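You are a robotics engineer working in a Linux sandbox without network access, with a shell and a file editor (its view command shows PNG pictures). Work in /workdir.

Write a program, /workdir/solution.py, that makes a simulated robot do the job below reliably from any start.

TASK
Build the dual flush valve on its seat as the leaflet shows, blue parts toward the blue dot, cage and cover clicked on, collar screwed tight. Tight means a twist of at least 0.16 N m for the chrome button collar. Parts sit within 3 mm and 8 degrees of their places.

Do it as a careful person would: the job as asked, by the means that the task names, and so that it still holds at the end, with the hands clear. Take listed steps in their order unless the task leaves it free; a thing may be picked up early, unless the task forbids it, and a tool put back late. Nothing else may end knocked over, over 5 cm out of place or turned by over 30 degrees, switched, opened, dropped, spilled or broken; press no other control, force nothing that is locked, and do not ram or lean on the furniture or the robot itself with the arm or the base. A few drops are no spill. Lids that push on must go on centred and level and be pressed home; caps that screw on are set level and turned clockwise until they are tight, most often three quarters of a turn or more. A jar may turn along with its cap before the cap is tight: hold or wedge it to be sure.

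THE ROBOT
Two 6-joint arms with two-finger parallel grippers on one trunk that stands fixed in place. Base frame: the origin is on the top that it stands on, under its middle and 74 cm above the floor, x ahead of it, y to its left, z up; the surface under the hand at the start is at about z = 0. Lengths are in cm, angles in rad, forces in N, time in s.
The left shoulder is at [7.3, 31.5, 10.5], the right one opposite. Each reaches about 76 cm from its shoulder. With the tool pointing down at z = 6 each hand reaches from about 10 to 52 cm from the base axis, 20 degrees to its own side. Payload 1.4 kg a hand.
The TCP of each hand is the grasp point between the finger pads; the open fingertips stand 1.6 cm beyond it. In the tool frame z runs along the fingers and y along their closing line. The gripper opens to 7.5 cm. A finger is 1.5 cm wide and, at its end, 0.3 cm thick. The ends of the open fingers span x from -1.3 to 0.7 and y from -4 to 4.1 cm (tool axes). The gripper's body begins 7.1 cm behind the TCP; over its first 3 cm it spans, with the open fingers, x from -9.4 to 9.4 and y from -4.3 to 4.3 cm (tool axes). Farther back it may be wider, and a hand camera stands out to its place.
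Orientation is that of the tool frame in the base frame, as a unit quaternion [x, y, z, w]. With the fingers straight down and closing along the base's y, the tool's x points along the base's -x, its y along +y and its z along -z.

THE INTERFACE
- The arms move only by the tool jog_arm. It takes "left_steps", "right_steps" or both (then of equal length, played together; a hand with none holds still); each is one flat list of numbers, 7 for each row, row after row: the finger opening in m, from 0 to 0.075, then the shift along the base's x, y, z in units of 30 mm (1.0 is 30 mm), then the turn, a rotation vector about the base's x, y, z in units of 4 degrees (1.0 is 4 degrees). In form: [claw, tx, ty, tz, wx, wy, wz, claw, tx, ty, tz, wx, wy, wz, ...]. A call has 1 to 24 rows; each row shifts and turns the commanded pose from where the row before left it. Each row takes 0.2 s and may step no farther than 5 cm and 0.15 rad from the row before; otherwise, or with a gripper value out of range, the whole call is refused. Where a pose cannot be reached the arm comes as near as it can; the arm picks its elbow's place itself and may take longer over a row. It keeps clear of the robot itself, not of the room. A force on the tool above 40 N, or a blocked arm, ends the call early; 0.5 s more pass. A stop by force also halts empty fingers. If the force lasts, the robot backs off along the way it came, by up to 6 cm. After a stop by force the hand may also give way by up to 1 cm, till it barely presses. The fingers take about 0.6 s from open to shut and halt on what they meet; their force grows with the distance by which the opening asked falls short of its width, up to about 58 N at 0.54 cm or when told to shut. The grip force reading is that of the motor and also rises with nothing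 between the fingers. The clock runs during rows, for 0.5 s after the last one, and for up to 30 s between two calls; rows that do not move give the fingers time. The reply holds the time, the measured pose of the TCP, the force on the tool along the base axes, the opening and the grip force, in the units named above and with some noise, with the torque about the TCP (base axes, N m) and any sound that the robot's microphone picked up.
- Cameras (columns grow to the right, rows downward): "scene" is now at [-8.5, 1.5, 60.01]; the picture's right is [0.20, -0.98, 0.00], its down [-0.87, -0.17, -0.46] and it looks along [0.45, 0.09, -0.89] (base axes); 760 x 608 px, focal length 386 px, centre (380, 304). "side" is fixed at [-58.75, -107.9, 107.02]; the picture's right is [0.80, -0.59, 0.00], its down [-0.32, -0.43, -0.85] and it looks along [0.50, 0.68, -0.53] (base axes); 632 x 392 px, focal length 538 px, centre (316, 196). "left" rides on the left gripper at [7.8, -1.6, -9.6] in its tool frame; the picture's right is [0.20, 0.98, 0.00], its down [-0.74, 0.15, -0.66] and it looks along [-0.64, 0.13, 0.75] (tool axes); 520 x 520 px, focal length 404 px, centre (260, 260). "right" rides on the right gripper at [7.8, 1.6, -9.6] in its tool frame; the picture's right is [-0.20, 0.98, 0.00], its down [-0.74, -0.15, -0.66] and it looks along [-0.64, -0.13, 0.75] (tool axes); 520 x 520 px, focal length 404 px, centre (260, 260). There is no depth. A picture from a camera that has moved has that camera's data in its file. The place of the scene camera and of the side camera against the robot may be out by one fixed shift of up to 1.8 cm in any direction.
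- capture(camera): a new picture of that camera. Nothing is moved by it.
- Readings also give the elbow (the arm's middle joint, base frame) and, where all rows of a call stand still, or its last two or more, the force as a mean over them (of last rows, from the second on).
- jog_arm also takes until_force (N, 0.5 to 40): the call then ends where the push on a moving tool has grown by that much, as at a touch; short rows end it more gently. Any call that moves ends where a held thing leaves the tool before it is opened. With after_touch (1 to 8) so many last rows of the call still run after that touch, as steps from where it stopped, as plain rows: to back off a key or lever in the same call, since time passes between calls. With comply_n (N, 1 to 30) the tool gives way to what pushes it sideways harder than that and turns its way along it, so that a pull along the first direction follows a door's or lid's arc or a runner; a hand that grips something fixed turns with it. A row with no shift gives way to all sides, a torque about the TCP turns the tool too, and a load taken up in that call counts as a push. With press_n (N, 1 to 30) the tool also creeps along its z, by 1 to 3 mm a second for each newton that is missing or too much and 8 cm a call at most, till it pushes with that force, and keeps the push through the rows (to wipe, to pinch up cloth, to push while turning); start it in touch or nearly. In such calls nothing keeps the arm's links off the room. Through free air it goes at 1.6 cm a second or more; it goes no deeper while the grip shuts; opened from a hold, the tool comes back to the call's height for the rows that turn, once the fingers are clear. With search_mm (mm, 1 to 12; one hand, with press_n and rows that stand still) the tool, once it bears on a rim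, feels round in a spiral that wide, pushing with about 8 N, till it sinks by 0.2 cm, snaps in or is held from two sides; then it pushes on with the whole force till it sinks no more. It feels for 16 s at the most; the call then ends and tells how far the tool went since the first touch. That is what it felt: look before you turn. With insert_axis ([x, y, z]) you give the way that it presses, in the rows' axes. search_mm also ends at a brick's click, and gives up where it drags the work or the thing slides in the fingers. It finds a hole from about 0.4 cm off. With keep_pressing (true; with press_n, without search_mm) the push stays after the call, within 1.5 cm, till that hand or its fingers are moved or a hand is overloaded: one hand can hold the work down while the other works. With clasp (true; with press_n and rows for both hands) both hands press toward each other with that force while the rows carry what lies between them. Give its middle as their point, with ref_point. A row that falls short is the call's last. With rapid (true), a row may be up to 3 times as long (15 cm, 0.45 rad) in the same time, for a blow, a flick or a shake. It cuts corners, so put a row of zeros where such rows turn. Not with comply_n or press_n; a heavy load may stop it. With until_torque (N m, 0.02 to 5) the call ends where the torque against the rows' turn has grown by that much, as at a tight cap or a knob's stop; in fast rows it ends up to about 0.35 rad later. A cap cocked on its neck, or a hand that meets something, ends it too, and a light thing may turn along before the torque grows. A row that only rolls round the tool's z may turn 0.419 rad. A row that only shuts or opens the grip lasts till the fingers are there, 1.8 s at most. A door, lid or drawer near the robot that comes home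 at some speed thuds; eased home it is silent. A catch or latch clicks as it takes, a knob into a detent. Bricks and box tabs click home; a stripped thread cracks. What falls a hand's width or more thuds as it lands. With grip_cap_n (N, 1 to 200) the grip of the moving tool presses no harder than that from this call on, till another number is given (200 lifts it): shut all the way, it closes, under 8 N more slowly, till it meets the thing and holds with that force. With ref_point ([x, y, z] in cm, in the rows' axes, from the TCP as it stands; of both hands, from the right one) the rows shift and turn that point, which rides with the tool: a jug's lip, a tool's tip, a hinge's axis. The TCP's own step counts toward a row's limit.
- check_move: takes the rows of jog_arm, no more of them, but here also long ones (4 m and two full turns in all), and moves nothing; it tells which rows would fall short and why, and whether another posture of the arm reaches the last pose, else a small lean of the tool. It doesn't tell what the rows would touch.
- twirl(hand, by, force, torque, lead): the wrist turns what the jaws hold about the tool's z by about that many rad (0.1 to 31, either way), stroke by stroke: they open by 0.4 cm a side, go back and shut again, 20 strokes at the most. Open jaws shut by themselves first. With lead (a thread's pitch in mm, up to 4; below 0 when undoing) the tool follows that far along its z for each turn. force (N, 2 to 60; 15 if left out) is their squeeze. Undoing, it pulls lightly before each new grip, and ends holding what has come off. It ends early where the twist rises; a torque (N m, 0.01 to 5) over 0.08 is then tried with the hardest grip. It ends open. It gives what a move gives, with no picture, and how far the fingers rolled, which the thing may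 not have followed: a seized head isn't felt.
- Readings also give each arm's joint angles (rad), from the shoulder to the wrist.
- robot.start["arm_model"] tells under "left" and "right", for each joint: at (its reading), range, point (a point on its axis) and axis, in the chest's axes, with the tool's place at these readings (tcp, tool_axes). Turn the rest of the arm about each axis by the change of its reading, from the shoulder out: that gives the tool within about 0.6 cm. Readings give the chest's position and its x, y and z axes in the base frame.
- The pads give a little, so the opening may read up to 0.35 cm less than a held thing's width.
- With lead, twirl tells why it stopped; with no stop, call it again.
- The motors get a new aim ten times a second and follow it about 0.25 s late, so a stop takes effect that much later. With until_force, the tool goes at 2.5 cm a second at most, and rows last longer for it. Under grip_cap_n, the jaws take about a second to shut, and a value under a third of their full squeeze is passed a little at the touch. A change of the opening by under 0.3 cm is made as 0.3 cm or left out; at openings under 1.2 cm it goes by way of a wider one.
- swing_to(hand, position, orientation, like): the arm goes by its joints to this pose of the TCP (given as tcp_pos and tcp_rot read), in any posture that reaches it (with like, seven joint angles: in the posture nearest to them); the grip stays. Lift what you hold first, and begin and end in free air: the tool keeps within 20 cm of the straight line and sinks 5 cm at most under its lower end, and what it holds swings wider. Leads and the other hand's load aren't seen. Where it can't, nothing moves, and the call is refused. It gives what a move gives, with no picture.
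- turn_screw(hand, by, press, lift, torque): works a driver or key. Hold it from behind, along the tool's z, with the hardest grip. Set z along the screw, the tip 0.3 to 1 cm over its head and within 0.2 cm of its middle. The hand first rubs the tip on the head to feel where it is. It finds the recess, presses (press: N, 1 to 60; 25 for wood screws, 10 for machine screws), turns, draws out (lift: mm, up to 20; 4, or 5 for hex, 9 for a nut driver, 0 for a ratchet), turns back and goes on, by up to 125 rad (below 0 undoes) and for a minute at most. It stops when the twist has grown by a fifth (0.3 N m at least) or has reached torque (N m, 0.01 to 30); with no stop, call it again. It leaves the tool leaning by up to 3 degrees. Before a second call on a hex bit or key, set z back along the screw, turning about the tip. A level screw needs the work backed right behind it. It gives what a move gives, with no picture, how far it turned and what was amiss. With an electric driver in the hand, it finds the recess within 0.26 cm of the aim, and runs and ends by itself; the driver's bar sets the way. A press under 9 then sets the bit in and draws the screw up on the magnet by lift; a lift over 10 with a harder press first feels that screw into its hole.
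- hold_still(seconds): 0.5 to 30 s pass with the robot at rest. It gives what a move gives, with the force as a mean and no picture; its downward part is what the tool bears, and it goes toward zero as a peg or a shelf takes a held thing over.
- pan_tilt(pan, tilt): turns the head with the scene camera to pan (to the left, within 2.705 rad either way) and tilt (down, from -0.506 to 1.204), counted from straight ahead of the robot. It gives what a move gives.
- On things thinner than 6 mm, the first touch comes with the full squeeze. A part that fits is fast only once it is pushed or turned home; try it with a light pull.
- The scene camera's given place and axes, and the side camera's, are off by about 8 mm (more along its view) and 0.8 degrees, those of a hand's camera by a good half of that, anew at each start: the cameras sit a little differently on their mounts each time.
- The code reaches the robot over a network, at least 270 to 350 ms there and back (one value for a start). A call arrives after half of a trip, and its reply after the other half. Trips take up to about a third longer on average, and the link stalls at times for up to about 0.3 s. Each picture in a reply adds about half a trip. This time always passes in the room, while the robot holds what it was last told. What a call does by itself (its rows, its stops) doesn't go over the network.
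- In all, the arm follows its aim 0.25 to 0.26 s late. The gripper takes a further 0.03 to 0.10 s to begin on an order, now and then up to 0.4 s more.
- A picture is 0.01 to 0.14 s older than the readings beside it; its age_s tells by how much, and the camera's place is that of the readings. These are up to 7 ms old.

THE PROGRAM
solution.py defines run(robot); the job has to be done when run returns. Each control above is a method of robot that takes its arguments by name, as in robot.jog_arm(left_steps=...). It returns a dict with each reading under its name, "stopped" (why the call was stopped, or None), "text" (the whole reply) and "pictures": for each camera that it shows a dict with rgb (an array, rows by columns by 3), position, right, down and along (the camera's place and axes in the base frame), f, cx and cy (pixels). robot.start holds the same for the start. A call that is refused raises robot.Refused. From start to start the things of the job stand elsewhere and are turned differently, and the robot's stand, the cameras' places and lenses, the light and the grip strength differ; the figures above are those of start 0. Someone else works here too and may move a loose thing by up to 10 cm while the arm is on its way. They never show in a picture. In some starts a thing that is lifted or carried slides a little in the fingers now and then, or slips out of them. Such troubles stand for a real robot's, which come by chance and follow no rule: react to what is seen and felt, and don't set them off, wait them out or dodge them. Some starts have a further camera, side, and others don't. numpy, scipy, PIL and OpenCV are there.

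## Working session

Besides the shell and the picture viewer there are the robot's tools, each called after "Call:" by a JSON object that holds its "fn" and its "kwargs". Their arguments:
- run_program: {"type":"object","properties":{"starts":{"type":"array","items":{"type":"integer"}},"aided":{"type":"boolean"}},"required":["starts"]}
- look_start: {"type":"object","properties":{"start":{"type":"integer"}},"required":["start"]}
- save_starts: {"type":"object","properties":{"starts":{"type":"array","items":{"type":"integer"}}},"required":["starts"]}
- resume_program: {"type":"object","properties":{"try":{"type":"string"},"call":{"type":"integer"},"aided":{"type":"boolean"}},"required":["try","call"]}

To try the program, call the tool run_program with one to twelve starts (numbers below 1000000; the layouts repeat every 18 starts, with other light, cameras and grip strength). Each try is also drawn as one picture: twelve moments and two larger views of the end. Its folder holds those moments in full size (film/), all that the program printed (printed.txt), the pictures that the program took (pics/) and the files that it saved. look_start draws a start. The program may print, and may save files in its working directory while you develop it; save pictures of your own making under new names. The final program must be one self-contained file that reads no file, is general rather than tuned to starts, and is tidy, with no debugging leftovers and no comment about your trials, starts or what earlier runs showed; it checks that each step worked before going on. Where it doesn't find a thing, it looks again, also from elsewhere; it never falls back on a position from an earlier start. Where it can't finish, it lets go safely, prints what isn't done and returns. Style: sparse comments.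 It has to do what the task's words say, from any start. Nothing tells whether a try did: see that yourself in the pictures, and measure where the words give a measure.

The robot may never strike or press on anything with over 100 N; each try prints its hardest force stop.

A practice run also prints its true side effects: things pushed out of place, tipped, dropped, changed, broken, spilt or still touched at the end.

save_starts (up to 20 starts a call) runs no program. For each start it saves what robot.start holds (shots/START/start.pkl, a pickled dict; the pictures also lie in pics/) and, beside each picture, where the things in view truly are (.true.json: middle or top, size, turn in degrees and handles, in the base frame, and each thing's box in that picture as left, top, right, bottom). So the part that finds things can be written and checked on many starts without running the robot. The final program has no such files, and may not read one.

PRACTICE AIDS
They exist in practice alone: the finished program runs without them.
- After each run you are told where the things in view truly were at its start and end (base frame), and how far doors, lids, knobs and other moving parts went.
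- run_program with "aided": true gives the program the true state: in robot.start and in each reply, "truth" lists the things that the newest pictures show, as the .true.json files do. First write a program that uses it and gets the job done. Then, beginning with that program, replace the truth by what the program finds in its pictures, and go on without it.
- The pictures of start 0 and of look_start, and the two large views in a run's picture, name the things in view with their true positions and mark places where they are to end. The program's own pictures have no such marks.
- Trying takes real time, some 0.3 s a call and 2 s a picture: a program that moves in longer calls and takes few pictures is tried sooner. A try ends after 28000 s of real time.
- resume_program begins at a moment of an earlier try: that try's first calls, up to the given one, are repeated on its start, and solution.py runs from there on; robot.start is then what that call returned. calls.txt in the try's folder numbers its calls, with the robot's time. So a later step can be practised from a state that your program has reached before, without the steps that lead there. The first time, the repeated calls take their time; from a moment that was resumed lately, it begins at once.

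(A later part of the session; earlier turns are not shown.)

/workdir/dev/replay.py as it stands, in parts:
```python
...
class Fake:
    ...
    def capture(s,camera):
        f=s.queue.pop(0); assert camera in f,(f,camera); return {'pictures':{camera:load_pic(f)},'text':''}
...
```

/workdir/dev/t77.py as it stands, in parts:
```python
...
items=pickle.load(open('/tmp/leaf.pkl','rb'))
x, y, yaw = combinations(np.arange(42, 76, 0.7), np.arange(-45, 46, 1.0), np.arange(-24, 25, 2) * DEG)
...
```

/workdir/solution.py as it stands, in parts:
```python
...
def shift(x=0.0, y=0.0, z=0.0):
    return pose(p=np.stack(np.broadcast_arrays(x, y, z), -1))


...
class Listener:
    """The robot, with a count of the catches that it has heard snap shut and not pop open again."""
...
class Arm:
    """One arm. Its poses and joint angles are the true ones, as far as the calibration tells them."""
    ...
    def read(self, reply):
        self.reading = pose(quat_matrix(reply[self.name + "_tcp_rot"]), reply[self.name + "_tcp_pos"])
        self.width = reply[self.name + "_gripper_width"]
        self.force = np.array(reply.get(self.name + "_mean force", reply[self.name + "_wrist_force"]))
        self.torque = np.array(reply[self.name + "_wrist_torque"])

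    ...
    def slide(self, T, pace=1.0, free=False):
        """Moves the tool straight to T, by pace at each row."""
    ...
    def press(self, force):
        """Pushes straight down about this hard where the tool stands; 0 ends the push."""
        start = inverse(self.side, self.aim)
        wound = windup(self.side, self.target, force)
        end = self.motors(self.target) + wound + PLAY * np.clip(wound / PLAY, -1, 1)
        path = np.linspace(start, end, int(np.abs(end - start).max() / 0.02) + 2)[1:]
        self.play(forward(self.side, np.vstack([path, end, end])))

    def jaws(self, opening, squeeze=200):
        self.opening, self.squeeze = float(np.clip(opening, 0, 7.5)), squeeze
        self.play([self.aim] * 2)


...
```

```bash
cd /workdir && sed -n 120,260p dev/debug.py; grep -n "turn \|pressed\|heard" runs/072_start146/log.txt | tail -60 | cut -c1-200
```

```text
        say("TROUBLE", k["what"] if isinstance(k["what"], Trouble) else "\n".join(l for l in traceback.format_exc().splitlines() if not l.strip().startswith(("~", "^")))[-900:])
    elif tag in ("hover", "result", "look"):
        say("  " + tag, name, six(k["off"]))
    elif arm is not None:
        say("  " + tag, {a: b for a, b in k.items() if a not in ("arm", "miss", "part")}, six(k["miss"]) if "miss" in k else "", "F", arm.force, "M", arm.torque, "w", arm.width)
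    else:
        say(tag, k)


class Spy:
    def __init__(self, robot):
        self.inner, self.start, self.Refused = robot, robot.start, robot.Refused

    def __getattr__(self, name):
        def call(**k):
            reply = getattr(self.inner, name)(**k)
            DEV["calls"] += 1
            if name == "jog_arm":
                DEV.setdefault("jogs", []).append((DEV["calls"], k, {a: b for a, b in reply.items() if a != "pictures"}))
            extra = [l for l in reply["text"].split("\n") if not l.startswith(("left_", "right_", "clock", "chest", "head pan", "left joints", "right joints"))]
            if name == "jog_arm" and (reply["stopped"] or any(w in reply["text"].lower() for w in ("reach", "heard"))):
                say("   REPLY", reply["stopped"], extra)
            for t in reply.get("truth") or []:
                DEV["truth"][t["name"]] = t
            return reply
        return call


real_run, real_init, real_survey = run, Job.__init__, Job.survey


def dev_init(self, robot):
    if RESUME:
        robot.start = pickle.load(open(f"/workdir/runs/{RESUME[0]}/start.pkl", "rb"))
    pickle.dump(robot.start, open("start.pkl", "wb"))
    real_init(self, robot)
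    DEV["job"] = self


def dev_survey(self):
    if RESUME and DEV["calls"]:
        pass
    elif RESUME:
        DEV["calls"] = RESUME[1]
        states = pickle.load(open(f"/workdir/runs/{RESUME[0]}/states.pkl", "rb"))
        if RESUME[1] in states:
            restore(self, pickle.loads(states[RESUME[1]]))
        else:
            s, args = pickle.loads(pickle.load(open(f"/workdir/runs/{RESUME[0]}/looks.pkl", "rb"))[RESUME[1], "sight_placed"])
            restore(self, s)
            names = {t.name: t for t in self.things} | {a.name: a for a in self.arms}
            self.verify([names[n] for n in args[0]], names[args[1]])
            if names[args[1]].beside():
                self.verify([names[n] for n in args[0]], names[args[1]].twin)
    else:
        real_survey(self)
        say("found", {t.name: None if t.T is None else t.middle()[:2].round(1).tolist() for t in self.things})
        DEV["found"] = 1
    return True


Job.__init__, Job.survey = dev_init, dev_survey


def hook(name):
    real = getattr(Job, name)

    def hooked(self, *a, **k):
        DEV.setdefault("looks", {})[DEV["calls"], name] = pickle.dumps((state_of(self), [[getattr(y, "name", None) for y in x] if isinstance(x, list) else None if isinstance(x, View) else getattr(x, "name", x) for x in a]))
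        return real(self, *a, **k)
    setattr(Job, name, hooked)


for n in ("sight_held", "inspect", "sight_placed", "plan", "search", "sight_stray", "review"):
    hook(n)


def run(robot):
    try:
        real_run(Spy(robot))
    except SystemExit:
        checkpoint()
    except Exception:
        say("\n".join(l for l in traceback.format_exc().splitlines() if not l.strip().startswith(("~", "^")))[-900:])
        print(traceback.format_exc().splitlines()[-1])
    finally:
        say("end", f"{time.time() - DEV['t0']:.0f}s")
        pickle.dump(DEV.get("states", {}), open("states.pkl", "wb"))
        pickle.dump(DEV.get("jogs", []), open("jogs.pkl", "wb"))
        pickle.dump(DEV.get("looks", {}), open("looks.pkl", "wb"))
158:[267]   pressed {'force': 14} [-0.9 2.5 -3.3mm 0.6 0.3 -0.1deg] F [-0.32 -0.46 10.31] M [ 0.2  -0.01 -0.06] w 4.52
159:[268]   pressed {'force': 20} [-1.5 2.8 -4.6mm 0.7 0.4 -0.2deg] F [ 1.96 -2.96 18.22] M [ 0.2  -0.01 -0.08] w 4.52
160:[269]    REPLY None ['heard: snap']
161:[269]   pressed {'force': 26} [-2.5 2.9 -7.1mm 1.1 0.7 -0.2deg] F [-0.44 -1.31 19.86] M [ 0.34 -0.2  -0.02] w 4.52
230:[365]   turn {'turned': 24} [-0.9 -0.7 6.1mm 0.3 0.2 0.3deg] F [2.3 0.6 6.8] M [0.   0.1  0.03] w 5.64
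231:[366]   turn {'turned': 48} [-0.8 -0.6 6.0mm 0.5 0.1 0.7deg] F [1.8 0.1 5.1] M [-0.01  0.04  0.12] w 5.64
232:[367]   turn {'turned': 72} [-1.1 -0.7 5.8mm 0.2 -0.4 0.5deg] F [ 1.3 -0.6  3.7] M [0.02 0.03 0.09] w 5.64
233:[368]   turn {'turned': 96} [-1.1 -0.3 5.9mm -0.3 -0.1 0.5deg] F [-0.3 -1.1  1. ] M [ 0.04 -0.02  0.04] w 5.64
234:[369]   turn {'turned': 120} [-1.1 -0.1 6.0mm -0.5 -0.3 0.8deg] F [-1.6 -3.   0.7] M [ 0.1  -0.05  0.05] w 5.64
235:[370]   turn {'turned': 144} [-1.4 -0.1 5.6mm -0.6 -0.1 0.6deg] F [-1.5 -2.3  0.8] M [0.07 0.05 0.04] w 5.64
236:[371]   turn {'turned': 147} [-1.4 -0.1 5.3mm -0.4 0.0 0.8deg] F [-2.4 -4.9 -0.2] M [ 0.13 -0.06  0.08] w 5.64
237:[377]   turn {'turned': 171} [-1.0 -1.2 4.7mm 0.3 -0.0 0.7deg] F [1.7 0.3 4.9] M [0.   0.17 0.07] w 5.56
238:[378]   turn {'turned': 195} [-1.1 -1.3 4.5mm 0.5 -0.0 0.8deg] F [1.2 0.9 5.7] M [-0.09 -0.02  0.04] w 5.56
239:[379]   turn {'turned': 219} [-1.0 -1.0 4.6mm 0.1 -0.1 1.0deg] F [0.9 1.2 3.9] M [-0.07  0.    0.1 ] w 5.56
240:[380]   turn {'turned': 243} [-1.5 -0.5 4.5mm -0.3 -0.1 1.1deg] F [-1.5 -1.7  1.9] M [ 0.   -0.05  0.07] w 5.56
241:[381]   turn {'turned': 267} [-1.3 -0.6 4.5mm -0.4 -0.1 1.0deg] F [-1.5 -1.9  1.1] M [-0.03 -0.06  0.06] w 5.56
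242:[382]   turn {'turned': 291} [-1.7 0.3 4.3mm -0.5 0.0 0.8deg] F [-0.1 -1.3  2.6] M [ 0.17 -0.1   0.05] w 5.56
243:[383]   turn {'turned': 294} [-1.8 -0.2 4.1mm -0.1 -0.1 1.4deg] F [-0.5 -1.2  2.7] M [-0.22  0.13  0.06] w 5.56
244:[389]   turn {'turned': 318} [-1.0 -0.5 2.5mm 0.1 0.3 0.6deg] F [3.3 0.9 5.6] M [0.06 0.17 0.06] w 5.62
245:[390]   turn {'turned': 342} [-0.9 -0.2 2.5mm 0.2 0.3 0.9deg] F [2.5 0.  4.9] M [0.09 0.05 0.08] w 5.62
246:[391]   turn {'turned': 366} [-0.7 -0.2 2.5mm 0.1 -0.1 0.9deg] F [ 1.1 -0.5  3.5] M [0.12 0.09 0.12] w 5.62
247:[392]   turn {'turned': 390} [-0.5 -0.4 2.5mm -0.0 0.0 1.2deg] F [-0.9 -0.9  2. ] M [ 0.01 -0.09  0.07] w 5.62
248:[393]   turn {'turned': 414} [-0.2 -0.8 2.6mm -0.4 -0.1 1.4deg] F [-1.5 -1.8  2.7] M [-0.04 -0.1   0.03] w 5.62
249:[394]   turn {'turned': 438} [-0.9 -0.7 2.0mm -0.6 -0.2 1.3deg] F [-1.2 -2.1  0.8] M [ 0.03 -0.03  0.03] w 5.62
250:[395]   turn {'turned': 441} [-0.8 -0.8 1.9mm -0.6 -0.0 1.3deg] F [-1.7 -1.6  1.9] M [-0.06 -0.04  0.07] w 5.62
251:[401]   turn {'turned': 465} [-1.1 -0.1 2.5mm 0.5 0.3 1.0deg] F [2.4 0.8 3.8] M [0.03 0.1  0.05] w 5.6
252:[402]   turn {'turned': 489} [-0.7 0.1 2.3mm 0.3 0.0 1.0deg] F [2.4 0.6 4.6] M [0.03 0.19 0.05] w 5.6
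253:[403]   turn {'turned': 513} [-0.7 -0.1 2.4mm 0.1 -0.2 0.9deg] F [ 1.7 -0.4  2.7] M [-0.04  0.02  0.05] w 5.6
254:[404]   turn {'turned': 537} [-0.6 0.1 2.3mm -0.4 -0.1 1.2deg] F [-0.9 -1.8  2.5] M [-0.04 -0.11  0.03] w 5.6
255:[405]   turn {'turned': 561} [-0.8 -0.0 2.2mm -0.5 -0.2 0.8deg] F [-0.2 -3.   1. ] M [0.05 0.   0.14] w 5.58
256:[406]   turn {'turned': 585} [-0.9 -0.2 1.8mm -0.4 -0.2 1.7deg] F [-0.3 -1.7  0.1] M [-0.22  0.13  0.06] w 5.58
257:[407]   turn {'turned': 588} [-0.9 -0.2 1.9mm -0.4 -0.2 1.4deg] F [ 0.2 -2.3  1.8] M [-0.12  0.16  0.04] w 5.58
258:[413]   turn {'turned': 612} [-1.3 -0.5 1.9mm -0.2 0.3 0.5deg] F [3.7 0.6 6. ] M [-0.09  0.26  0.08] w 5.62
259:[414]   turn {'turned': 636} [-0.9 -0.5 1.9mm 0.2 0.2 0.7deg] F [2.5 1.  4.7] M [-0.06  0.06  0.09] w 5.62
260:[415]   turn {'turned': 660} [-1.1 -0.5 1.9mm 0.3 -0.0 1.1deg] F [1.9 0.5 3.4] M [-0.03  0.05  0.06] w 5.62
261:[416]   turn {'turned': 684} [-1.4 -0.3 2.1mm -0.3 -0.0 1.0deg] F [-0.8 -2.8  1.1] M [0.02 0.03 0.06] w 5.62
262:[417]   turn {'turned': 708} [-1.3 -0.2 2.0mm -0.2 -0.4 1.2deg] F [-0.8 -1.5  0.2] M [-0.14 -0.09  0.09] w 5.62
263:[418]   turn {'turned': 732} [-1.5 0.1 1.7mm -0.7 -0.4 1.3deg] F [-0.4 -2.1  1.9] M [-0.02  0.    0.1 ] w 5.62
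264:[419]   turn {'turned': 735} [-1.4 -0.1 1.6mm -0.7 -0.1 1.3deg] F [ 0.  -2.4  0.7] M [-0.06 -0.03  0.03] w 5.62
265:[425]   turn {'turned': 759} [-1.3 0.2 1.7mm -0.3 0.3 1.1deg] F [ 2.4 -0.4  5.2] M [ 0.02 -0.05  0.09] w 5.6
266:[426]   turn {'turned': 783} [-1.0 0.3 1.4mm 0.0 0.0 0.9deg] F [ 1.1 -0.1  3. ] M [0.05 0.07 0.05] w 5.6
267:[427]   turn {'turned': 807} [-0.3 -0.0 1.5mm -0.1 -0.1 1.3deg] F [1.7 1.2 3.2] M [-0.1  -0.04  0.08] w 5.6
268:[428]   turn {'turned': 831} [-0.6 -0.1 1.5mm -0.4 -0.0 1.1deg] F [ 0.3 -1.8  1. ] M [ 0.02 -0.11  0.07] w 5.6
269:[429]   turn {'turned': 855} [-0.8 -0.1 1.2mm -0.5 -0.2 0.9deg] F [-0.3 -2.1  0.2] M [-0.03  0.03  0.06] w 5.58
270:[430]   turn {'turned': 879} [-0.8 -0.3 1.0mm -0.5 -0.2 0.7deg] F [-1.4 -2.4  0.8] M [ 0.04 -0.07  0.09] w 5.58
271:[431]   turn {'turned': 882} [-0.8 -0.5 1.0mm -0.4 -0.1 1.0deg] F [-0.7 -2.9  1.5] M [ 0.05 -0.05  0.08] w 5.58
272:[437]   turn {'turned': 906} [-1.2 1.0 1.0mm 0.1 -0.0 0.8deg] F [2.8 0.7 5.3] M [0.04 0.12 0.07] w 5.64
273:[438]   turn {'turned': 930} [-0.8 0.8 1.0mm 0.1 -0.2 1.0deg] F [ 2.6 -0.4  3.9] M [0.05 0.09 0.08] w 5.64
274:[439]   turn {'turned': 954} [-0.3 0.6 1.3mm -0.0 -0.5 0.7deg] F [3.  1.3 3.4] M [-0.08  0.11  0.05] w 5.64
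275:[440]   turn {'turned': 978} [0.1 0.2 1.1mm -0.3 -0.2 1.0deg] F [-1.3 -0.9  0.9] M [-0.02 -0.12  0.02] w 5.66
276:[441]   turn {'turned': 1002} [-0.2 -0.1 0.9mm -0.5 -0.6 1.1deg] F [-0.1 -1.2  0.6] M [-0.12  0.02  0.09] w 5.64
277:[442]   turn {'turned': 1026} [-0.2 -0.6 0.6mm -0.6 -0.3 0.8deg] F [ 0.  -2.4  0.1] M [-0.03  0.06  0.02] w 5.64
278:[443]   turn {'turned': 1029} [-0.3 -0.7 0.5mm -0.7 -0.4 1.1deg] F [ 0.1 -2.3  1.7] M [-0.07  0.04  0.05] w 5.64
279:[449]   turn {'turned': 1053} [-1.4 1.3 -0.3mm -0.1 0.1 0.5deg] F [2.6 1.4 4.4] M [-0.04  0.15  0.05] w 5.6
280:[450]   turn {'turned': 1077} [-0.7 1.2 0.0mm -0.1 0.1 1.0deg] F [2.7 1.4 3.9] M [-0.01  0.14  0.17] w 5.6
281:[451]   turn {'turned': 1101} [0.2 0.9 -0.5mm -0.1 -0.5 2.0deg] F [3.1 0.  1.7] M [0.07 0.21 0.35] w 5.6
282:[452]   turn {'turned': 1107} [1.4 1.6 -0.3mm -0.4 -0.8 4.0deg] F [ 2.7 -1.4  0.4] M [0.15 0.22 0.57] w 5.62
283:[453]   turn {'turned': 1113} [0.3 0.6 -0.9mm -0.3 -0.1 2.7deg] F [-0.2 -2.2  1.2] M [0.23 0.16 0.49] w 5.64
284:[454]   turn {'turned': 1119} [2.5 1.8 -0.9mm -0.3 -0.5 1.9deg] F [3.1 0.  0.7] M [0.06 0.15 0.35] w 5.6
285:[455]   turn {'turned': 1125} [2.6 1.4 -0.9mm -0.5 -0.4 2.8deg] F [-0.6 -3.7  0.5] M [0.13 0.01 0.48] w 5.58
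```

```bash
cd /workdir && python3 - <<'E'
for r,(a,b) in (('071_start146',(350,492)),('072_start146',(352,465))):
    L=[l.split() for l in open(f'runs/{r}/calls.txt')]
    t=[float(l[1]) for l in L]
    print(r,' '.join(f"{i+1}{'C' if L[i][3]!='jog_arm' else ''}:{t[i]-t[i-1]:.1f}" for i in range(a,b)))
E
sed -n 220,232p runs/072_start146/log.txt | cut -c1-200;  sed -n 284,292p runs/072_start146/log.txt | cut -c1-200; grep -n -B8 -A8 "pop" runs/068_start110/log.txt | cut -c1-200
```

```text
071_start146 351:7.8 352:2.1 353:2.1 354:2.1 355C:0.5 356C:0.6 357:3.7 358:1.5 359:2.0 360:1.4 361:5.8 362:3.9 363:1.3 364:4.1 365:2.2 366:4.4 367:4.3 368:4.3 369:4.3 370:4.3 371:4.3 372:1.5 373:1.6 374:1.7 375:5.9 376:2.7 377:2.8 378:4.2 379:4.3 380:4.3 381:4.3 382:4.3 383:4.2 384:1.6 385:1.8 386:1.5 387:5.8 388:2.6 389:2.4 390:4.2 391:4.3 392:4.3 393:4.4 394:4.3 395:4.3 396:1.6 397:1.6 398:1.5 399:5.8 400:2.7 401:2.8 402:4.2 403:4.3 404:4.4 405:4.2 406:4.3 407:4.3 408:1.5 409:1.7 410:1.4 411:5.8 412:2.7 413:2.3 414:4.3 415:4.3 416:4.3 417:4.2 418:4.3 419:4.3 420:1.5 421:1.8 422:1.5 423:5.8 424:2.7 425:2.3 426:4.3 427:4.3 428:4.3 429:4.2 430:4.3 431:4.3 432:1.5 433:1.7 434:1.5 435:5.8 436:2.6 437:2.4 438:4.2 439:4.4 440:4.3 441:4.4 442:4.3 443:4.3 444:1.5 445:1.7 446:1.5 447:5.7 448:2.7 449:2.8 450:4.4 451:4.5 452:1.9 453:1.9 454:1.9 455:1.9 456:2.0 457:1.5 458:2.3 459:1.3 460:2.3 461C:0.6 462:2.2 463C:0.3 464:3.0 465:1.8 466:2.1 467:1.8 468:1.7 469:1.6 470:1.7 471:1.8 472:1.7 473:4.2 474:1.5 475:2.4 476:1.7 477C:0.4 478:3.0 479:2.1 480:2.0 481:1.7 482:1.7 483:1.6 484:1.7 485:1.7 486:1.8 487:4.2 488:1.5 489:2.5 490:4.9 491C:0.4 492:2.3
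072_start146 353:2.0 354C:0.4 355C:0.6 356:3.5 357:1.7 358:1.7 359:1.5 360:5.7 361:3.9 362:1.5 363:4.0 364:2.2 365:4.2 366:4.3 367:4.3 368:4.4 369:4.2 370:4.3 371:1.5 372:1.7 373:1.9 374:5.7 375:2.7 376:2.3 377:4.3 378:4.3 379:4.3 380:4.3 381:4.2 382:4.3 383:1.5 384:1.6 385:1.4 386:5.7 387:2.8 388:2.2 389:4.4 390:4.3 391:4.3 392:4.3 393:4.3 394:4.3 395:1.5 396:1.7 397:1.5 398:5.7 399:2.7 400:2.8 401:4.2 402:4.4 403:4.3 404:4.3 405:4.3 406:4.3 407:1.5 408:1.8 409:1.3 410:5.9 411:2.7 412:2.3 413:4.3 414:4.4 415:4.3 416:4.2 417:4.3 418:4.3 419:1.5 420:1.6 421:1.5 422:5.8 423:2.8 424:2.2 425:4.3 426:4.3 427:4.4 428:4.3 429:4.2 430:4.4 431:1.6 432:1.8 433:1.6 434:5.8 435:2.6 436:2.3 437:4.3 438:4.4 439:4.3 440:4.2 441:4.3 442:4.4 443:1.5 444:1.7 445:1.5 446:5.7 447:2.7 448:2.1 449:4.3 450:4.2 451:4.3 452:2.5 453:1.9 454:1.9 455:1.9 456:1.9 457:1.5 458:3.3 459:1.5 460:2.4 461C:0.4 462:5.3 463C:0.4 464:2.3 465:2.0
[349]   settle {'q': array([ 0.6,  1.1, -6.3,  5.2, -1.8,  0. ])} [-0.4 0.4 1.2mm 0.1 0.1 0.1deg] F [2.9 1.1 0.9] M [-0.01  0.03  0.08] w 5.6
[350]   settle {'q': array([-2.4,  3.2, -8. ,  3. , -2.2, -1. ])} [1.2 0.4 1.2mm 0.1 -0.0 -0.0deg] F [2.  0.8 1.1] M [-0.03  0.04  0.01] w 5.6
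[351]   settle {'q': array([-1.3,  0.6,  4.3, -0.6, -0.7,  2.4])} [-0.4 -0.7 -1.5mm -0.1 0.3 -0.2deg] F [2.  1.1 1. ] M [-0.01  0.06  0.01] w 5.6
[352]   settle {'q': array([ 3.1, -4. ,  1.9,  0.5,  1. , -0.7])} [-1.2 0.2 0.8mm 0.0 -0.1 0.2deg] F [1.4 1.7 0.2] M [-0.03  0.05  0.03] w 5.6
[353]   settle {'q': array([-1.8, -2.8,  6.2, -5.2, -2.6, -3.1])} [0.2 -0.3 -0.5mm 0.1 -0.0 0.1deg] F [1.7 1.2 0.5] M [-0.04  0.05  0.01] w 5.6
[355] held collar own 0.53/214 0.62/75 base 0.61/162 0.54/98 grip [0.1 -0.0 -0.1mm 0.0 0.1 -0.0deg] local [-0.4 -0.6 0.6mm 0.3 -0.3 0.1deg]
[355]   hover collar [0.3 -0.4 -0.6mm 0.1 -0.2 0.0deg]
[356]   sink {'rows': 8, 'gone': 1.46} [0.3 0.4 -14.6mm 0.5 -0.3 -0.2deg] F [2.73 2.08 2.12] M [ 0.05  0.36 -0.01] w 5.6
[357]   sink {'rows': 4, 'gone': 1.47} [0.3 0.5 -14.7mm 0.6 -0.4 -0.5deg] F [2.84 0.79 4.6 ] M [0.18 0.47 0.04] w 5.6
[357]   sunk {'height': 0.56, 'release': 0.0, 'askew': 0.0}  F [2.84 0.79 4.6 ] M [0.18 0.47 0.04] w 5.6
[365]   turn {'turned': 24} [-0.9 -0.7 6.1mm 0.3 0.2 0.3deg] F [2.3 0.6 6.8] M [0.   0.1  0.03] w 5.64
[366]   turn {'turned': 48} [-0.8 -0.6 6.0mm 0.5 0.1 0.7deg] F [1.8 0.1 5.1] M [-0.01  0.04  0.12] w 5.64
[367]   turn {'turned': 72} [-1.1 -0.7 5.8mm 0.2 -0.4 0.5deg] F [ 1.3 -0.6  3.7] M [0.02 0.03 0.09] w 5.64
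[454]   turn {'turned': 1119} [2.5 1.8 -0.9mm -0.3 -0.5 1.9deg] F [3.1 0.  0.7] M [0.06 0.15 0.35] w 5.6
[455]   turn {'turned': 1125} [2.6 1.4 -0.9mm -0.5 -0.4 2.8deg] F [-0.6 -3.7  0.5] M [0.13 0.01 0.48] w 5.58
[461] placed collar own 0.55/266 base 0.62/85
[461]   result collar [-0.2 -0.5 0.6mm 1.2 0.4 0.0deg]
[461] ===== blue button 827s
[461] plan blue button right cost 1.0+1.5 tilt 30 tcp z 3.20 at [25.71 11.35  0.  ]  []
[463] inspect blue button score 0.72 edges 0.89 92 moved [-3.2 0.6 0.9mm -0.3 -0.1 0.0deg] z 0.09
[468]   reach {'crept': array([ 0.03, -0.04, -0.29])} [0.2 -0.5 -0.2mm -0.0 0.1 0.1deg] F [-1.   1.4  1.1] M [-0.03 -0.02 -0.01] w 4.18
[469]   gripped {}  F [-0.41 -1.    0.15] M [ 0.05 -0.05  0.  ] w 1.92
321-[513] held blue button own 0.41/64 0.13/6 base 0.42/94 0.64/58 grip [-0.2 -0.0 0.3mm -0.1 0.2 -0.1deg] local [3.1 -1.8 0.5mm 0.4 0.1 -1.1deg]
322-[513]   hover blue button [-2.0 -1.5 12.8mm -0.4 -0.5 0.3deg]
323-[514]   settle {'q': array([  6.8, -10.8,  -5.4,  -8.5,  12.8,  -8.5])} [-0.1 1.3 8.0mm 0.6 -1.1 0.1deg] F [-2.1 -0.5  6.2] M [ 0.01 -0.02  0.04] w 1.89
324-[517] VIEW [0.29, 0.41] [-3.3 -1.0 -0.7mm -0.3 -0.1 1.3deg]
325-[517] held blue button own 0.42/65 0.30/5 base 0.43/97 0.64/58 grip [-0.3 -0.1 0.4mm -0.0 -0.1 -0.2deg] local [3.6 -1.7 0.6mm 0.3 0.2 -1.3deg]
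326-[517]   hover blue button [-1.3 -1.4 12.4mm -0.2 0.5 0.9deg]
327-[518]   settle {'q': array([  6.7, -11.4,  -6.6,  -4.2,  11.6,  -7. ])} [-0.4 1.1 8.0mm 0.6 -1.0 0.1deg] F [-2.1 -1.3  6.4] M [0.   0.01 0.02] w 1.89
328-[519] TROUBLE the blue button cannot be lined up
329:[522]    REPLY None ['heard: pop, thud']
330-[524] SLIP blue button 0.01 -> 0.16 [11.1 -5.2 19.1mm 1.4 2.7 -2.8deg]
331-[527]   sink {'rows': 9, 'gone': 0.38} [-0.3 0.1 -3.8mm 0.2 0.1 0.0deg] F [-0.18 -0.22  3.35] M [0.01 0.08 0.03] w 1.88
332-[527]   set down {} [-0.7 -0.4 12.1mm -0.1 -0.2 -0.1deg] F [-0.18 -0.22  3.35] M [0.01 0.08 0.03] w 1.88
333-[541] VIEW [0.24, 0.18, 0.24, 0.07] [-0.2 1.3 2.7mm -0.4 0.6 0.0deg]
334-[541] VIEW [0.23, 0.07, 0.23, 0.07] [0.2 0.6 -2.4mm -0.4 0.1 0.1deg]
335-[541] stray blue button [('0.18', [32.7, -1.8, 15.7], 2), ('0.18', [33.0, -1.6, 17.4], 22), ('0.14', [32.5, -1.6, 16.9], 12)]
336-[547] search {'low': {'blue button': 0.48}}
337-[549] search {'low': {'blue button': 0.5}}
```

```bash
cd /workdir && cat > dev/x_pull.py <<'E'


class Echo:
    def __init__(self, robot):
        self.inner, self.start, self.Refused = robot, robot.start, robot.Refused

    def __getattr__(self, name):
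        def call(**k):
            reply = getattr(self.inner, name)(**k)
            if "heard" in reply["text"]:
                print("   ", name, [l for l in reply["text"].split("\n") if "heard" in l])
            return reply
        return call


def run(robot):
    np.set_printoptions(precision=2, suppress=True)
    print([l for l in robot.start["text"].split("\n") if l.startswith("right") or "heard" in l])
    start0 = robot.start
    shot = robot.capture(camera="right")
    robot.start = dict(start0, pictures=shot["pictures"])
    r = Listener(Echo(robot))
    arm = Arm(r, "right")

    def truth(tag):
        t = robot.capture(camera="scene")["truth"]
        print(tag, arm.reading[:3, 3], "F", arm.force, {x["name"].split()[-1]: x.get("middle") for x in t if any(w in x["name"] for w in ("cage", "cover", "collar"))})
    truth("start")
    arm.jaws(0, 25)
    arm.target = arm.q
    for f in (-3, -6, -9, 0):
        arm.press(f)
        truth(f"pull {f}")
    for f in (14, 26, 37, 42, 48):
        try:
            arm.press(f)
        except Trouble as t:
            print(t)
        truth(f"press {f}")
    arm.press(0)
    for f in (-6, -9, -12, -16, -20, -25, -30):
        arm.press(f)
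        truth(f"pull {f}")
        if r.clicks < 0:
            break
E
cat /tmp/final_070.py dev/x_pull.py > solution.py
```

```text
(no output)
```

Call:
{"fn": "resume_program", "kwargs": {"try": "runs/071_start146", "call": 459, "aided": true}}

```text
start 146: the program ran to its end; ended at 1272 s after 36 calls; force stops 1, the hardest at 40 N; side effects: valve collar is still touched; picture: runs/073_start146/film.png
truly, at the start (base frame, cm): red valve washer middle [21.7, -11.9, 0.5], turned -60.0 degrees; grey lift tube middle [40.4, 26.6, 3.9], turned 131.0 degrees; blue float middle [34.4, 18.3, 2.1], turned -161.0 degrees; green float middle [47.6, -25.3, 1.3], turned -23.0 degrees; blue dotted button middle [25.2, 11.6, 1.1], turned 111.0 degrees; green dotted button middle [47.7, -9.5, 1.1], turned -178.0 degrees; valve cage middle [20.4, -43.2, 3.1], turned 108.0 degrees; grey valve cover middle [44.8, 13.5, 1.2], turned 109.0 degrees; chrome button collar middle [36.2, -19.9, 1.7], turned 6.0 degrees; valve leaflet middle [61.8, -4.5, 13.3], turned -91.0 degrees
truly, at the end (base frame, cm): red valve washer middle [33.3, -3.3, 2.9], turned -61.0 degrees; grey lift tube middle [33.3, -3.2, 6.7], turned 87.0 degrees; blue float middle [33.3, 1.8, 7.5], turned 137.0 degrees; green float middle [33.4, -8.2, 6.7], turned 55.0 degrees; blue push rod middle [37.2, 1.1, 24.3], turned -55.0 degrees; blue dotted button middle [25.2, 11.6, 1.1], turned 111.0 degrees; green push rod middle [37.3, -0.9, 23.8], turned -87.0 degrees; green dotted button middle [47.7, -9.5, 1.1], turned -178.0 degrees; valve cage middle [33.3, -3.2, 7.6], turned -90.0 degrees; grey valve cover middle [37.7, 0.5, 22.6], turned 93.0 degrees; chrome button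 collar middle [37.3, 0.2, 23.9], turned 50.0 degrees; valve leaflet middle [61.8, -4.5, 13.3], turned -91.0 degrees
['right_tcp_pos: [33.54, -4.28, 15.06]', 'right_tcp_rot: [-0.491, 0.845, 0.101, 0.184]', 'right_wrist_force: [-0.9, -0.3, -1.0]', 'right_mean force: [-0.79, -0.29, -0.69]', 'right_wrist_torque: [0.02, 0.0, -0.01]', 'right_gripper_width: 7.5', 'right_finger_force: 0.0', 'right_joint angles: [0.731, 0.185, 0.0, 1.532, 1.016, 1.45, -0.295]', 'right_elbow: [11.08, -25.4, 36.51]', "right joints allow a turn about the tool's z of: [2.443, -1.745]"]
start [33.54 -4.28 15.06] F [-0.79 -0.29 -0.69] {'cage': None, 'cover': None, 'collar': None}
pull -3 [33.59 -4.25 15.31] F [-1.15 -0.03 -1.86] {'cage': None, 'cover': None, 'collar': None}
pull -6 [33.56 -4.2  15.61] F [-0.41 -1.06 -2.37] {'cage': None, 'cover': None, 'collar': None}
pull -9 [34.25 -3.5  17.07] F [-0.04 -0.07 -1.77] {'cage': None, 'cover': None, 'collar': None}
pull 0 [34.09 -3.66 16.49] F [0.86 0.83 3.26] {'cage': None, 'cover': None, 'collar': None}
press 14 [34.21 -4.02 14.74] F [ 2.01  1.21 12.38] {'cage': None, 'cover': None, 'collar': None}
press 26 [34.13 -4.19 14.23] F [ 1.53  0.84 20.03] {'cage': None, 'cover': None, 'collar': None}
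press 37 [34.04 -4.4  13.33] F [ 3.85  2.26 26.71] {'cage': None, 'cover': None, 'collar': None}
press 42 [34.03 -4.47 13.29] F [ 2.5   2.   30.35] {'cage': None, 'cover': None, 'collar': None}
the right arm stopped short (stopped in row 4 (right hand): the force on the tool passed its limit at 40 N (the readings are from after the stop); the commanded pose is now the measured one)
press 48 [34.73 -3.59 14.2 ] F [ 2.96  1.32 34.97] {'cage': None, 'cover': None, 'collar': None}
pull -6 [34.85 -3.54 14.96] F [ 0.89  0.79 -1.32] {'cage': None, 'cover': None, 'collar': None}
pull -9 [35.24 -3.26 15.94] F [-0.49 -0.87 -1.97] {'cage': None, 'cover': None, 'collar': None}
pull -12 [35.55 -2.89 16.77] F [-0.13 -0.49 -1.91] {'cage': None, 'cover': None, 'collar': None}
pull -16 [36.15 -2.2  18.6 ] F [ 0.92  0.76 -1.  ] {'cage': None, 'cover': None, 'collar': None}
pull -20 [36.53 -1.93 19.85] F [-0.52  0.   -2.17] {'cage': None, 'cover': None, 'collar': None}
pull -25 [36.93 -1.5  21.75] F [ 0.11  0.03 -1.53] {'cage': None, 'cover': None, 'collar': None}
pull -30 [37.5  -1.03 23.71] F [ 0.23  0.43 -2.1 ] {'cage': None, 'cover': None, 'collar': None}
```

```bash
cd /workdir && python3 - <<'E'
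import json,glob
f=glob.glob('shots/*/pics/*scene.true.json')[0]
d=json.load(open(f)); print(d if isinstance(d,list) else d.keys())
E
cat src/c_parts.py | sed -n 1,240p
```

```text
dict_keys(['time_s', 'things'])
# ---------------------------------------------------------------- the parts

GUIDED = 1.2  # this far into its fit, a part finds its way by itself


def ring(material, inner, outer, height, bevel=0.0, mouth=0.0):
    """A ring with bevelled outer corners and a bevelled bore."""
    profile = [(inner + mouth, 0), (outer - bevel, 0), (outer, bevel), (outer, height - bevel), (outer - bevel, height),
               (inner + mouth, height), (inner, height - mouth), (inner, mouth), (inner + mouth, 0)]
    return Shape().turned(material, [p for p, before in zip(profile, [None] + profile) if p != before])


def seat_shape():
    s = Shape().box(WOOD, -8.2, 8.2, -5.2, 5.2, 0, 1.2).turned(WHITE, [(3.9, 1.2), (3.9, 2.4), (0, 2.4)])
    s.turned(WHITE, [(2.95, 2.4), (2.95, 2.65), (2.8, 2.8), (2.6, 2.8), (2.45, 2.65), (2.45, 2.4)])
    s.disc(BLACK, (0, 0), 1.17, 2.4)
    for a in (-1, 1):
        s.box(WHITE, 3 * a, 6.2 * a, -1.28, 1.28, 1.2, 2.398).disc(BLUE if a > 0 else GREEN, (7.2 * a, 0), 0.68, 1.2)
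        for b in (-1, 1):
            s.box(WHITE, 4.4 * a, 6 * a, 0.85 * b, 1.28 * b, 2.4, 2.95).disc(STEEL, (7.5 * a, 4.5 * b), 0.33, 1.2)
    return s.done(0.4)


def stand_shape():
    s = Shape().box(WOOD, -4.2, 4.2, -1.8, 1.8, 0, 0.6)
    for a in (-1, 1):
        s.turned(WOOD, [(0.7, 0.6), (0.7, 2), (0.4, 2), (0.4, 0.6)], (2.1 * a, 0))
        for b in (-1, 1):
            s.disc(STEEL, (3.5 * a, 1.1 * b), 0.33, 0.6)
    return s.done(0.25)


def nest_shape():
    s = Shape().box(WOOD, -2.5, 2.5, -2.5, 2.5, 0, 0.6)
    return s.turned(WOOD, [(1.7, 0.6), (1.7, 1.3), (1.1, 1.3), (1.1, 0.6)]).done()


def leaflet_shape():
    foot = [(-9.65, -21, 0), (9.65, -21, 0), (9.65, 21, 0), (-9.65, 21, 0)]
    return Shape().block(WHITE, foot, [(5.5, -21, 26.4), (5.8, -21, 26.4), (5.8, 21, 26.4), (5.5, 21, 26.4)]).done(1)


def tube_shape():
    return Shape().turned(GREY, [(0.78, 0), (1, 0), (1, 0.7), (2.1, 0.7), (2.1, 1), (2, 1.1), (1.09, 1.1), (1.09, 7.7),
                                 (0.99, 7.8), (0.78, 7.8), (0.78, 0)]).done()


def cage_shape():
    s = ring(WHITE, 3.02, 3.5, 0.9).turned(WHITE, [(2.58, 3.4), (2.8, 3.4), (2.8, 8.8), (2.58, 8.8), (2.58, 3.4)])
    for a in (-1, 1):
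        s.box(WHITE, 3.3 * a, 6 * a, -0.78, 0.78, 0.002, 0.898)
        s.turned(BLUE if a > 0 else GREEN, [(0.7, 0.9), (0.7, 2.96), (0.3, 2.96), (0.3, 10.3), (0.2, 10.4), (0, 10.4)],
                 (5 * a, 0))
    strut = np.array([[(r0, -0.5, z), (r1, -0.5, z), (r1, 0.5, z), (r0, 0.5, z)]
                      for r0, r1, z in ((3.05, 3.47, 0.8), (2.48, 2.9, 3.7))])
    for k in range(4):
        s.block(WHITE, *(strut @ rz(PI / 4 + k * PI / 2).T))
    return s.done(0.35)


def cover_shape():
    s = Shape().turned(GREY, [(0, 0), (2.8, 0), (2.8, 0.8), (2.7, 0.9), (2.4, 0.9), (2.4, 2.15), (2.25, 2.3),
                              (2.08, 2.3), (2.08, 0.8), (0, 0.8)])
    for a in (-1, 1):
        s.turned(GREY, [(0.64, 0.8), (0.64, 2.4), (0.45, 2.4), (0.33, 2.28), (0.33, 0.8)], (a, 0))
        s.box(GREY, 2.6 * a, 4.55 * a, -0.6, 0.6, 0.002, 0.818)
        s.turned(GREY, [(0.32, 0), (0.8, 0), (0.8, 0.82), (0.32, 0.82), (0.32, 0)], (5 * a, 0))
    return s.done(0.25)


def collar_shape():
    return Shape().turned(CHROME, [(2.5, 0), (2.85, 0), (2.85, 1.5), (2.8, 1.5), (2.8, 3.25), (2.65, 3.4), (2.25, 3.4),
                                   (2.13, 3.28), (2.13, 1.4), (2.5, 1.4), (2.5, 0)]).done()


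def rod_shape(colour):
    return Shape().turned(colour, [(0, 0), (0.22, 0), (0.29, 0.08), (0.29, 3.72), (0.22, 3.8), (0, 3.8)]).done(0.2)


def button_shape(colour):
    a = np.linspace(-1, 1, 13) * np.arccos(0.08 / 2.045)
    s = Shape().prism(WHITE, 2.045 * np.c_[np.cos(a), np.sin(a)], 1.2, 2.2).disc(colour, (1.03, 0), 0.58, 2.2)
    half = [(1.96, 0.56), (1.68, 1.17), (1, 1.78), (0.08, 2.04)]
    s.prism(WHITE, [(x, -y) for x, y in half[::-1]] + [(2.04, 0)] + half, 0, 1.2)
    return s.turned(GREY, [(0, -0.004), (0.4, -0.004)], (1, 0)).done(0.25)


@lru_cache(maxsize=None)
def jaws_shape(width):
    """Both fingers, in tool axes."""
    levels = [(1.6, -0.3, 0.28), (1.2, -0.8, 0.38), (-1.02, -2.96, 0.76), (-3.33, -4.95, 1.71), (-5.12, -8.15, 2.45)]
    s = Shape()
    for side in (-1, 1):
        sections = [[(x, side * (y + width / 2), z) for x, y in ((0.72, lean), (far, lean), (far, back), (0.72, back))]
                    for z, far, back in levels for lean in [0.053 * (1.6 - z) - 0.04]]
        for a, b in zip(sections, sections[1:]):
            s.block(FINGER, a, b)
    return s.done(0.25)


class Thing(Body):
    """Something on the table; T is where it is believed to be, give or take doubt, or None.

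    turns: how many turns about its axis look alike (0: all). lies: how else than upright it may rest.
    """

    def __init__(self, name, shape, colour, turns, lies=()):
        super().__init__(shape, None)
        self.name, self.colour, self.turns, self.doubt = name, colour, turns, 0.0
        self.rests = []
        for R in (np.eye(3), *lies):
            middle = R @ shape.middle
            self.rests.append(pose(R, (-middle[0], -middle[1], -(shape.points @ R[2]).min())))
        self.odds, self.not_at = [1.0] + [0.7] * len(lies), []
        self.spins = pose(rz(np.arange(turns or 24) * 2 * PI / (turns or 24)))
        self.flip = self.twin = None

    def alike(self):
        """The turns that leave it looking the same."""
        return self.spins if self.flip is None else np.concatenate([self.spins, self.flip @ self.spins])

    def spun_like(self, T, like):
        """T turned, as far as that leaves the thing looking the same, to be nearest to like."""
        if self.flip is not None and T[:3, 2] @ like[:3, 2] < 0:
            T = T @ self.flip
        M = T[:3, :3].T @ like[:3, :3]
        angle = np.arctan2(M[1, 0] - M[0, 1], M[0, 0] + M[1, 1])
        return T @ pose(rz(angle - (wrap(angle, 2 * PI / self.turns) if self.turns else 0)))

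    def at_rest(self, T):
        """The pose in which it comes to rest if it is let go at T."""
        poses = T @ self.alike()
        _, i, k = min((norm(P[2, :3] - R[2, :3]), i, k) for i, P in enumerate(poses) for k, R in enumerate(self.rests))
        M = poses[i, :3, :3] @ self.rests[k][:3, :3].T
        yaw = np.arctan2(M[1, 0] - M[0, 1], M[0, 0] + M[1, 1])
        return pose(rz(yaw), move(T, self.shape.middle) * [1, 1, 0]) @ self.rests[k]


class Part(Thing):
    """A part of the valve.

    It belongs at goal in the frame of base. It is clear of the valve from clear above there, and its close fit begins
    at entry. The jaws take it where it is this far across (None: all of it), at one of the heights holds and with the
    force squeeze; rims are more widths and heights to take it by when it has fallen. It has clicked on by the time that
    it is pressed with push.
    """

    def __init__(self, name, shape, colour, turns, lies, base, goal, entry, across, holds, squeeze,
                 clear=0.0, push=0.0, rims=()):
        super().__init__(name, shape, colour, turns, lies)
        self.base, self.goal, self.entry, self.clear, self.push = base, goal, entry, max(entry, clear), push
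        self.across, self.holds, self.squeeze, self.rims = across, holds, squeeze, list(rims)
        self.fitted, self.searches, self.failed, self.last_seen = False, 0, [], None
        self.firm = bool(push) or name == "collar"

    def widths(self, G):
        """How wide the part is between the jaws, for tool poses G in its frame."""
        if self.across:
            return np.full(G.shape[:-2], self.across)
        return np.ptp(G[..., :3, 1] @ self.shape.points.T, axis=-1).round(1)

    def pinch(self, heading):
        """The middle of where level jaws that close across heading meet the part, and how staggered they meet it."""
        if self.across:
            return 0.0, 0.0, 0.0
        points = self.shape.points[self.shape.points[:, 2] >= 0] @ rz(heading)
        low, high = (points[s * points[:, 1] > (s * points[:, 1]).max() - 0.02].mean(0) for s in (-1, 1))
        return *(rz(heading) @ (low + high) / 2)[:2], abs(high[0] - low[0])

    def lose(self, near, fell=False):
        """Forgets where the part is; after a fall it may lie any way up."""
        self.T, self.last_seen, self.fitted = None, near, False
        if fell:
            self.odds, self.not_at = [1.0] * len(self.rests), []

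    def miss(self):
        """Notes that the part is not to be had where it was thought to be."""
        self.not_at.append(self.middle())
        self.lose(self.middle())

    def beside(self):
        """Whether it has to go in beside its twin."""
        return bool(self.twin and self.twin.fitted)

    def home(self):
        return self.base.T @ self.goal

    def over_home(self, T):
        """Whether at T it is on its way into its place."""
        return norm(move(inv(self.home()), T[:3, 3])[:2]) < 2

    def guided(self, T):
        """Whether at T it is so far into its fit that it had better be let go than drawn out."""
        return self.over_home(T) and -0.3 < T[2, 3] - self.home()[2, 3] < self.entry - GUIDED

    def off_home(self):
        """How far it is from its place, where 1 is as far as will do."""
        slack = 1.05 if self.beside() else 2 if self.twin else 1
        middle = shift(*self.shape.middle)
        off = gap(self.spun_like(self.home(), self.T) @ middle, self.T @ middle)
        note("result", part=self, off=off)
        return max(norm(off[:2]) / (0.28 * slack), abs(off[2]) / 0.22, norm(off[3:]) / (7 * DEG * slack))

    def accept(self):
        """Counts it as fitted."""
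        self.T, self.doubt, self.fitted = self.home() if self.twin else self.spun_like(self.T, self.home()), 0.0, True

    def misses_by(self, T, goal):
        """About how far sideways the part's rim at T is from where it is at goal, after sinking."""
        d = gap(T, goal)
        return norm(np.r_[d[:2], 2.5 * d[3:5], 0.7 * self.shape.radius * d[5] * (self.turns > 0)])


def valve_parts(seat):
    """The parts in the leaflet's order; the seat's x axis points to the blue dot."""
    side, over = [rx(PI / 2)], [rx(PI)]
    colours = (("blue", BLUE, 0), ("green", GREEN, PI))
    washer = Part("washer", ring(RED, 1.1, 2.4, 1.0, 0.1, 0.1).done(), RED, 0, [], seat, shift(z=2.4),
                  entry=0.55, across=4.8, holds=[0.85], squeeze=8)
    tube = Part("lift tube", tube_shape(), GREY, 0, [rx(98.5 * DEG)], washer, shift(z=0.3),
                entry=0.7, across=2.18, holds=[6.6, 4.0], squeeze=20, rims=[(2.18, 2.6)])
    cage = Part("cage", cage_shape(), WHITE, 1, [rx(-95 * DEG), rx(95 * DEG)], seat, shift(z=2.4),
                entry=0.55, across=5.6, holds=[7.8, 6.8, 5.4, 4.5], squeeze=45, clear=8.1, push=38)
    floats = [Part(f"{name} float", ring(colour, 0.34, r, h, 0.2, 0.15).done(0.25), colour, 0, side, cage,
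                   shift(x, 0, 2.96), entry=7.44, across=2 * r, holds=[h - 0.9, h / 2], squeeze=15)
              for name, colour, r, h, x in (("blue", BLUE, 1.8, 4.2, 5), ("green", GREEN, 1.5, 2.6, -5))]
    cover = Part("cover", cover_shape(), GREY, 2, over + [rx(107 * DEG)], cage, shift(z=8.8),
                 entry=1.6, across=4.8, holds=[1.7], squeeze=45, push=38, rims=[(5.6, 0.4)])
    rods = [Part(f"{name} push rod", rod_shape(colour), colour, 0, side, cover, pose(rz(yaw)) @ shift(1, 0, 0.87),
                 entry=1.55, across=0.58, holds=[3.5, 1.9], squeeze=15) for name, colour, yaw in colours]
    collar = Part("collar", collar_shape(), CHROME, 0, side + over, cover, shift(z=0.9),
                  entry=1.4, across=5.6, holds=[2.4], squeeze=25, clear=3.8, rims=[(5.7, 0.75)])
    buttons = [Part(f"{name} button", button_shape(colour), WHITE, 1, over + [ry(PI / 2), ry(-PI / 2)], cover,
                    pose(rz(yaw), (0, 0, 3.47)), entry=1.2, across=None, holds=[1.9], squeeze=20, clear=2.2,
                    rims=[(None, 0.5)]) for name, colour, yaw in colours]
    cage.odds = [0.95, 1.0, 0.9]
    buttons[0].twin, buttons[1].twin = buttons[::-1]
    for part in (washer, *floats, *rods):
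        part.flip = pose(rx(PI), 2 * part.shape.middle)
    return [washer, tube, cage, *floats, cover, *rods, collar, *buttons]
```

View /workdir/runs/073_start146/film.png

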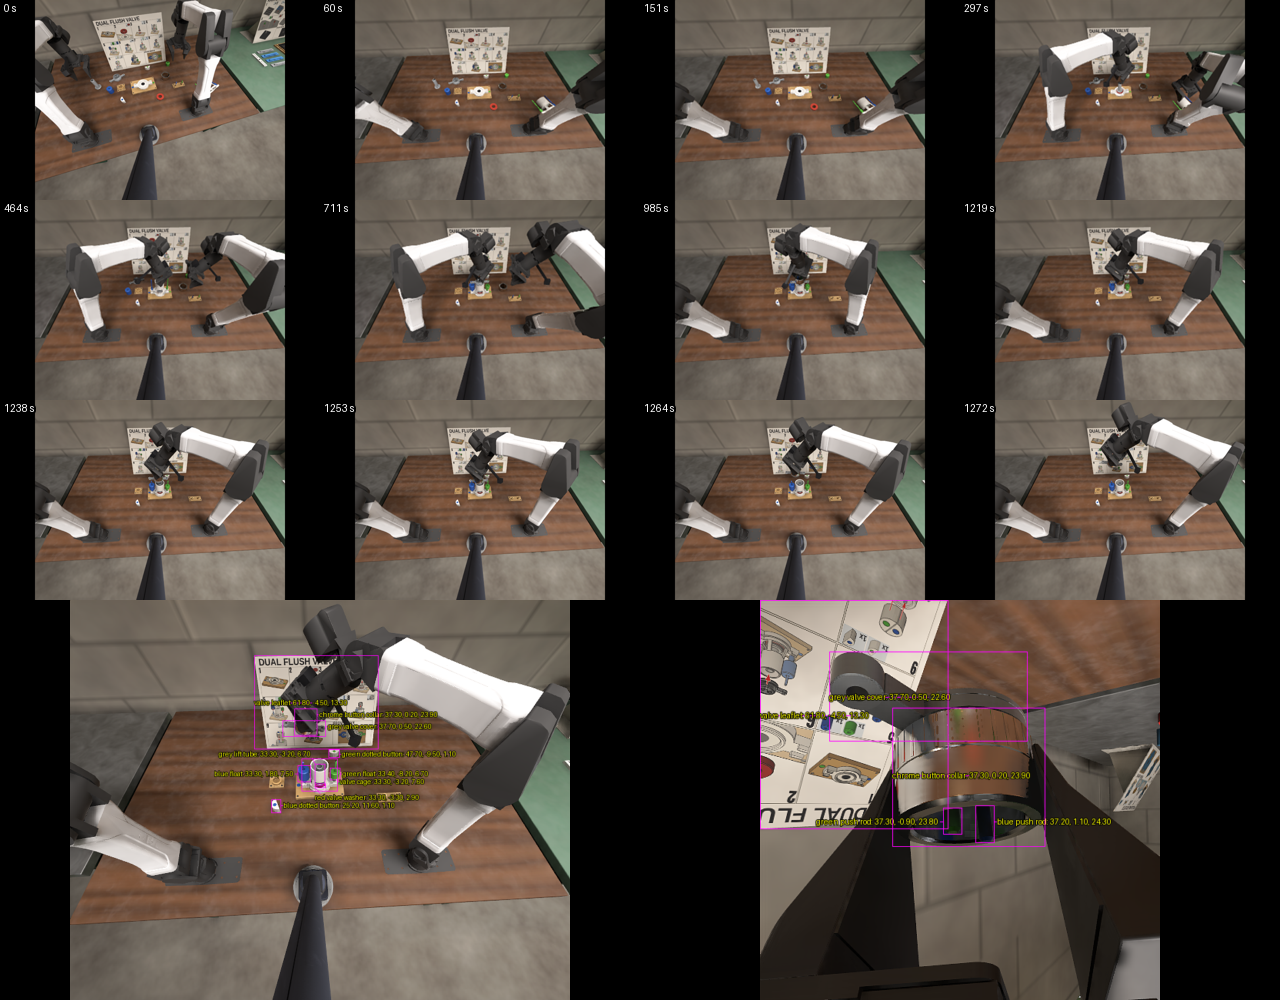

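```bash
cd /workdir && python3 - <<'E'
import json,glob
f=glob.glob('shots/*/pics/*scene.true.json')[0]
d=json.load(open(f)); print(d['things'][0])
E
python3 - <<'E'
s=open('/workdir/dev/x_pull.py').read()
head=s[:s.index('    truth("start")')]
head=head.replace('x.get("middle")','(x.get("middle_cm") or [v for k, v in x.items() if "middle" in k][0], [v for k, v in x.items() if "turn" in k])').replace('"F", arm.force,','"F", arm.force, "M", arm.torque,').replace('camera="scene"','camera="right"')
open('/workdir/dev/x_head.py','w').write(head)
open('/workdir/dev/x_a.py','w').write('''    truth("start")
    arm.jaws(0, 25)
    arm.target = arm.q
    truth("gripped")
    base = arm.aimed
    for f in (14, 26, 37, 0):
        arm.press(f)
        truth(f"press {f}")
    for h in (0.25, 0.4, 0.6, 0.9, 1.2):
        arm.slide(shift(z=h) @ base, 0.2)
        truth(f"lift {h}")
        arm.slide(base, 0.2)
        truth(f"back")
        for f in (8, 14, 20, 26, 32, 37, 0):
            arm.press(f)
            if f in (14, 26, 37): truth(f"press {f}")
        if r.clicks > 0:
            break
    truth("end")
''')
E
cat /tmp/final_070.py dev/x_head.py dev/x_a.py > solution.py
```

```text
{'name': 'red valve washer', 'centre': [13.4, 19.7, 0.5], 'size': [4.8, 4.8, 1.0], 'yaw': -130.0, 'tilt': 0, 'foot_top_z': [0.0, 1.0], 'box': [247, 386, 276, 415]}
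```

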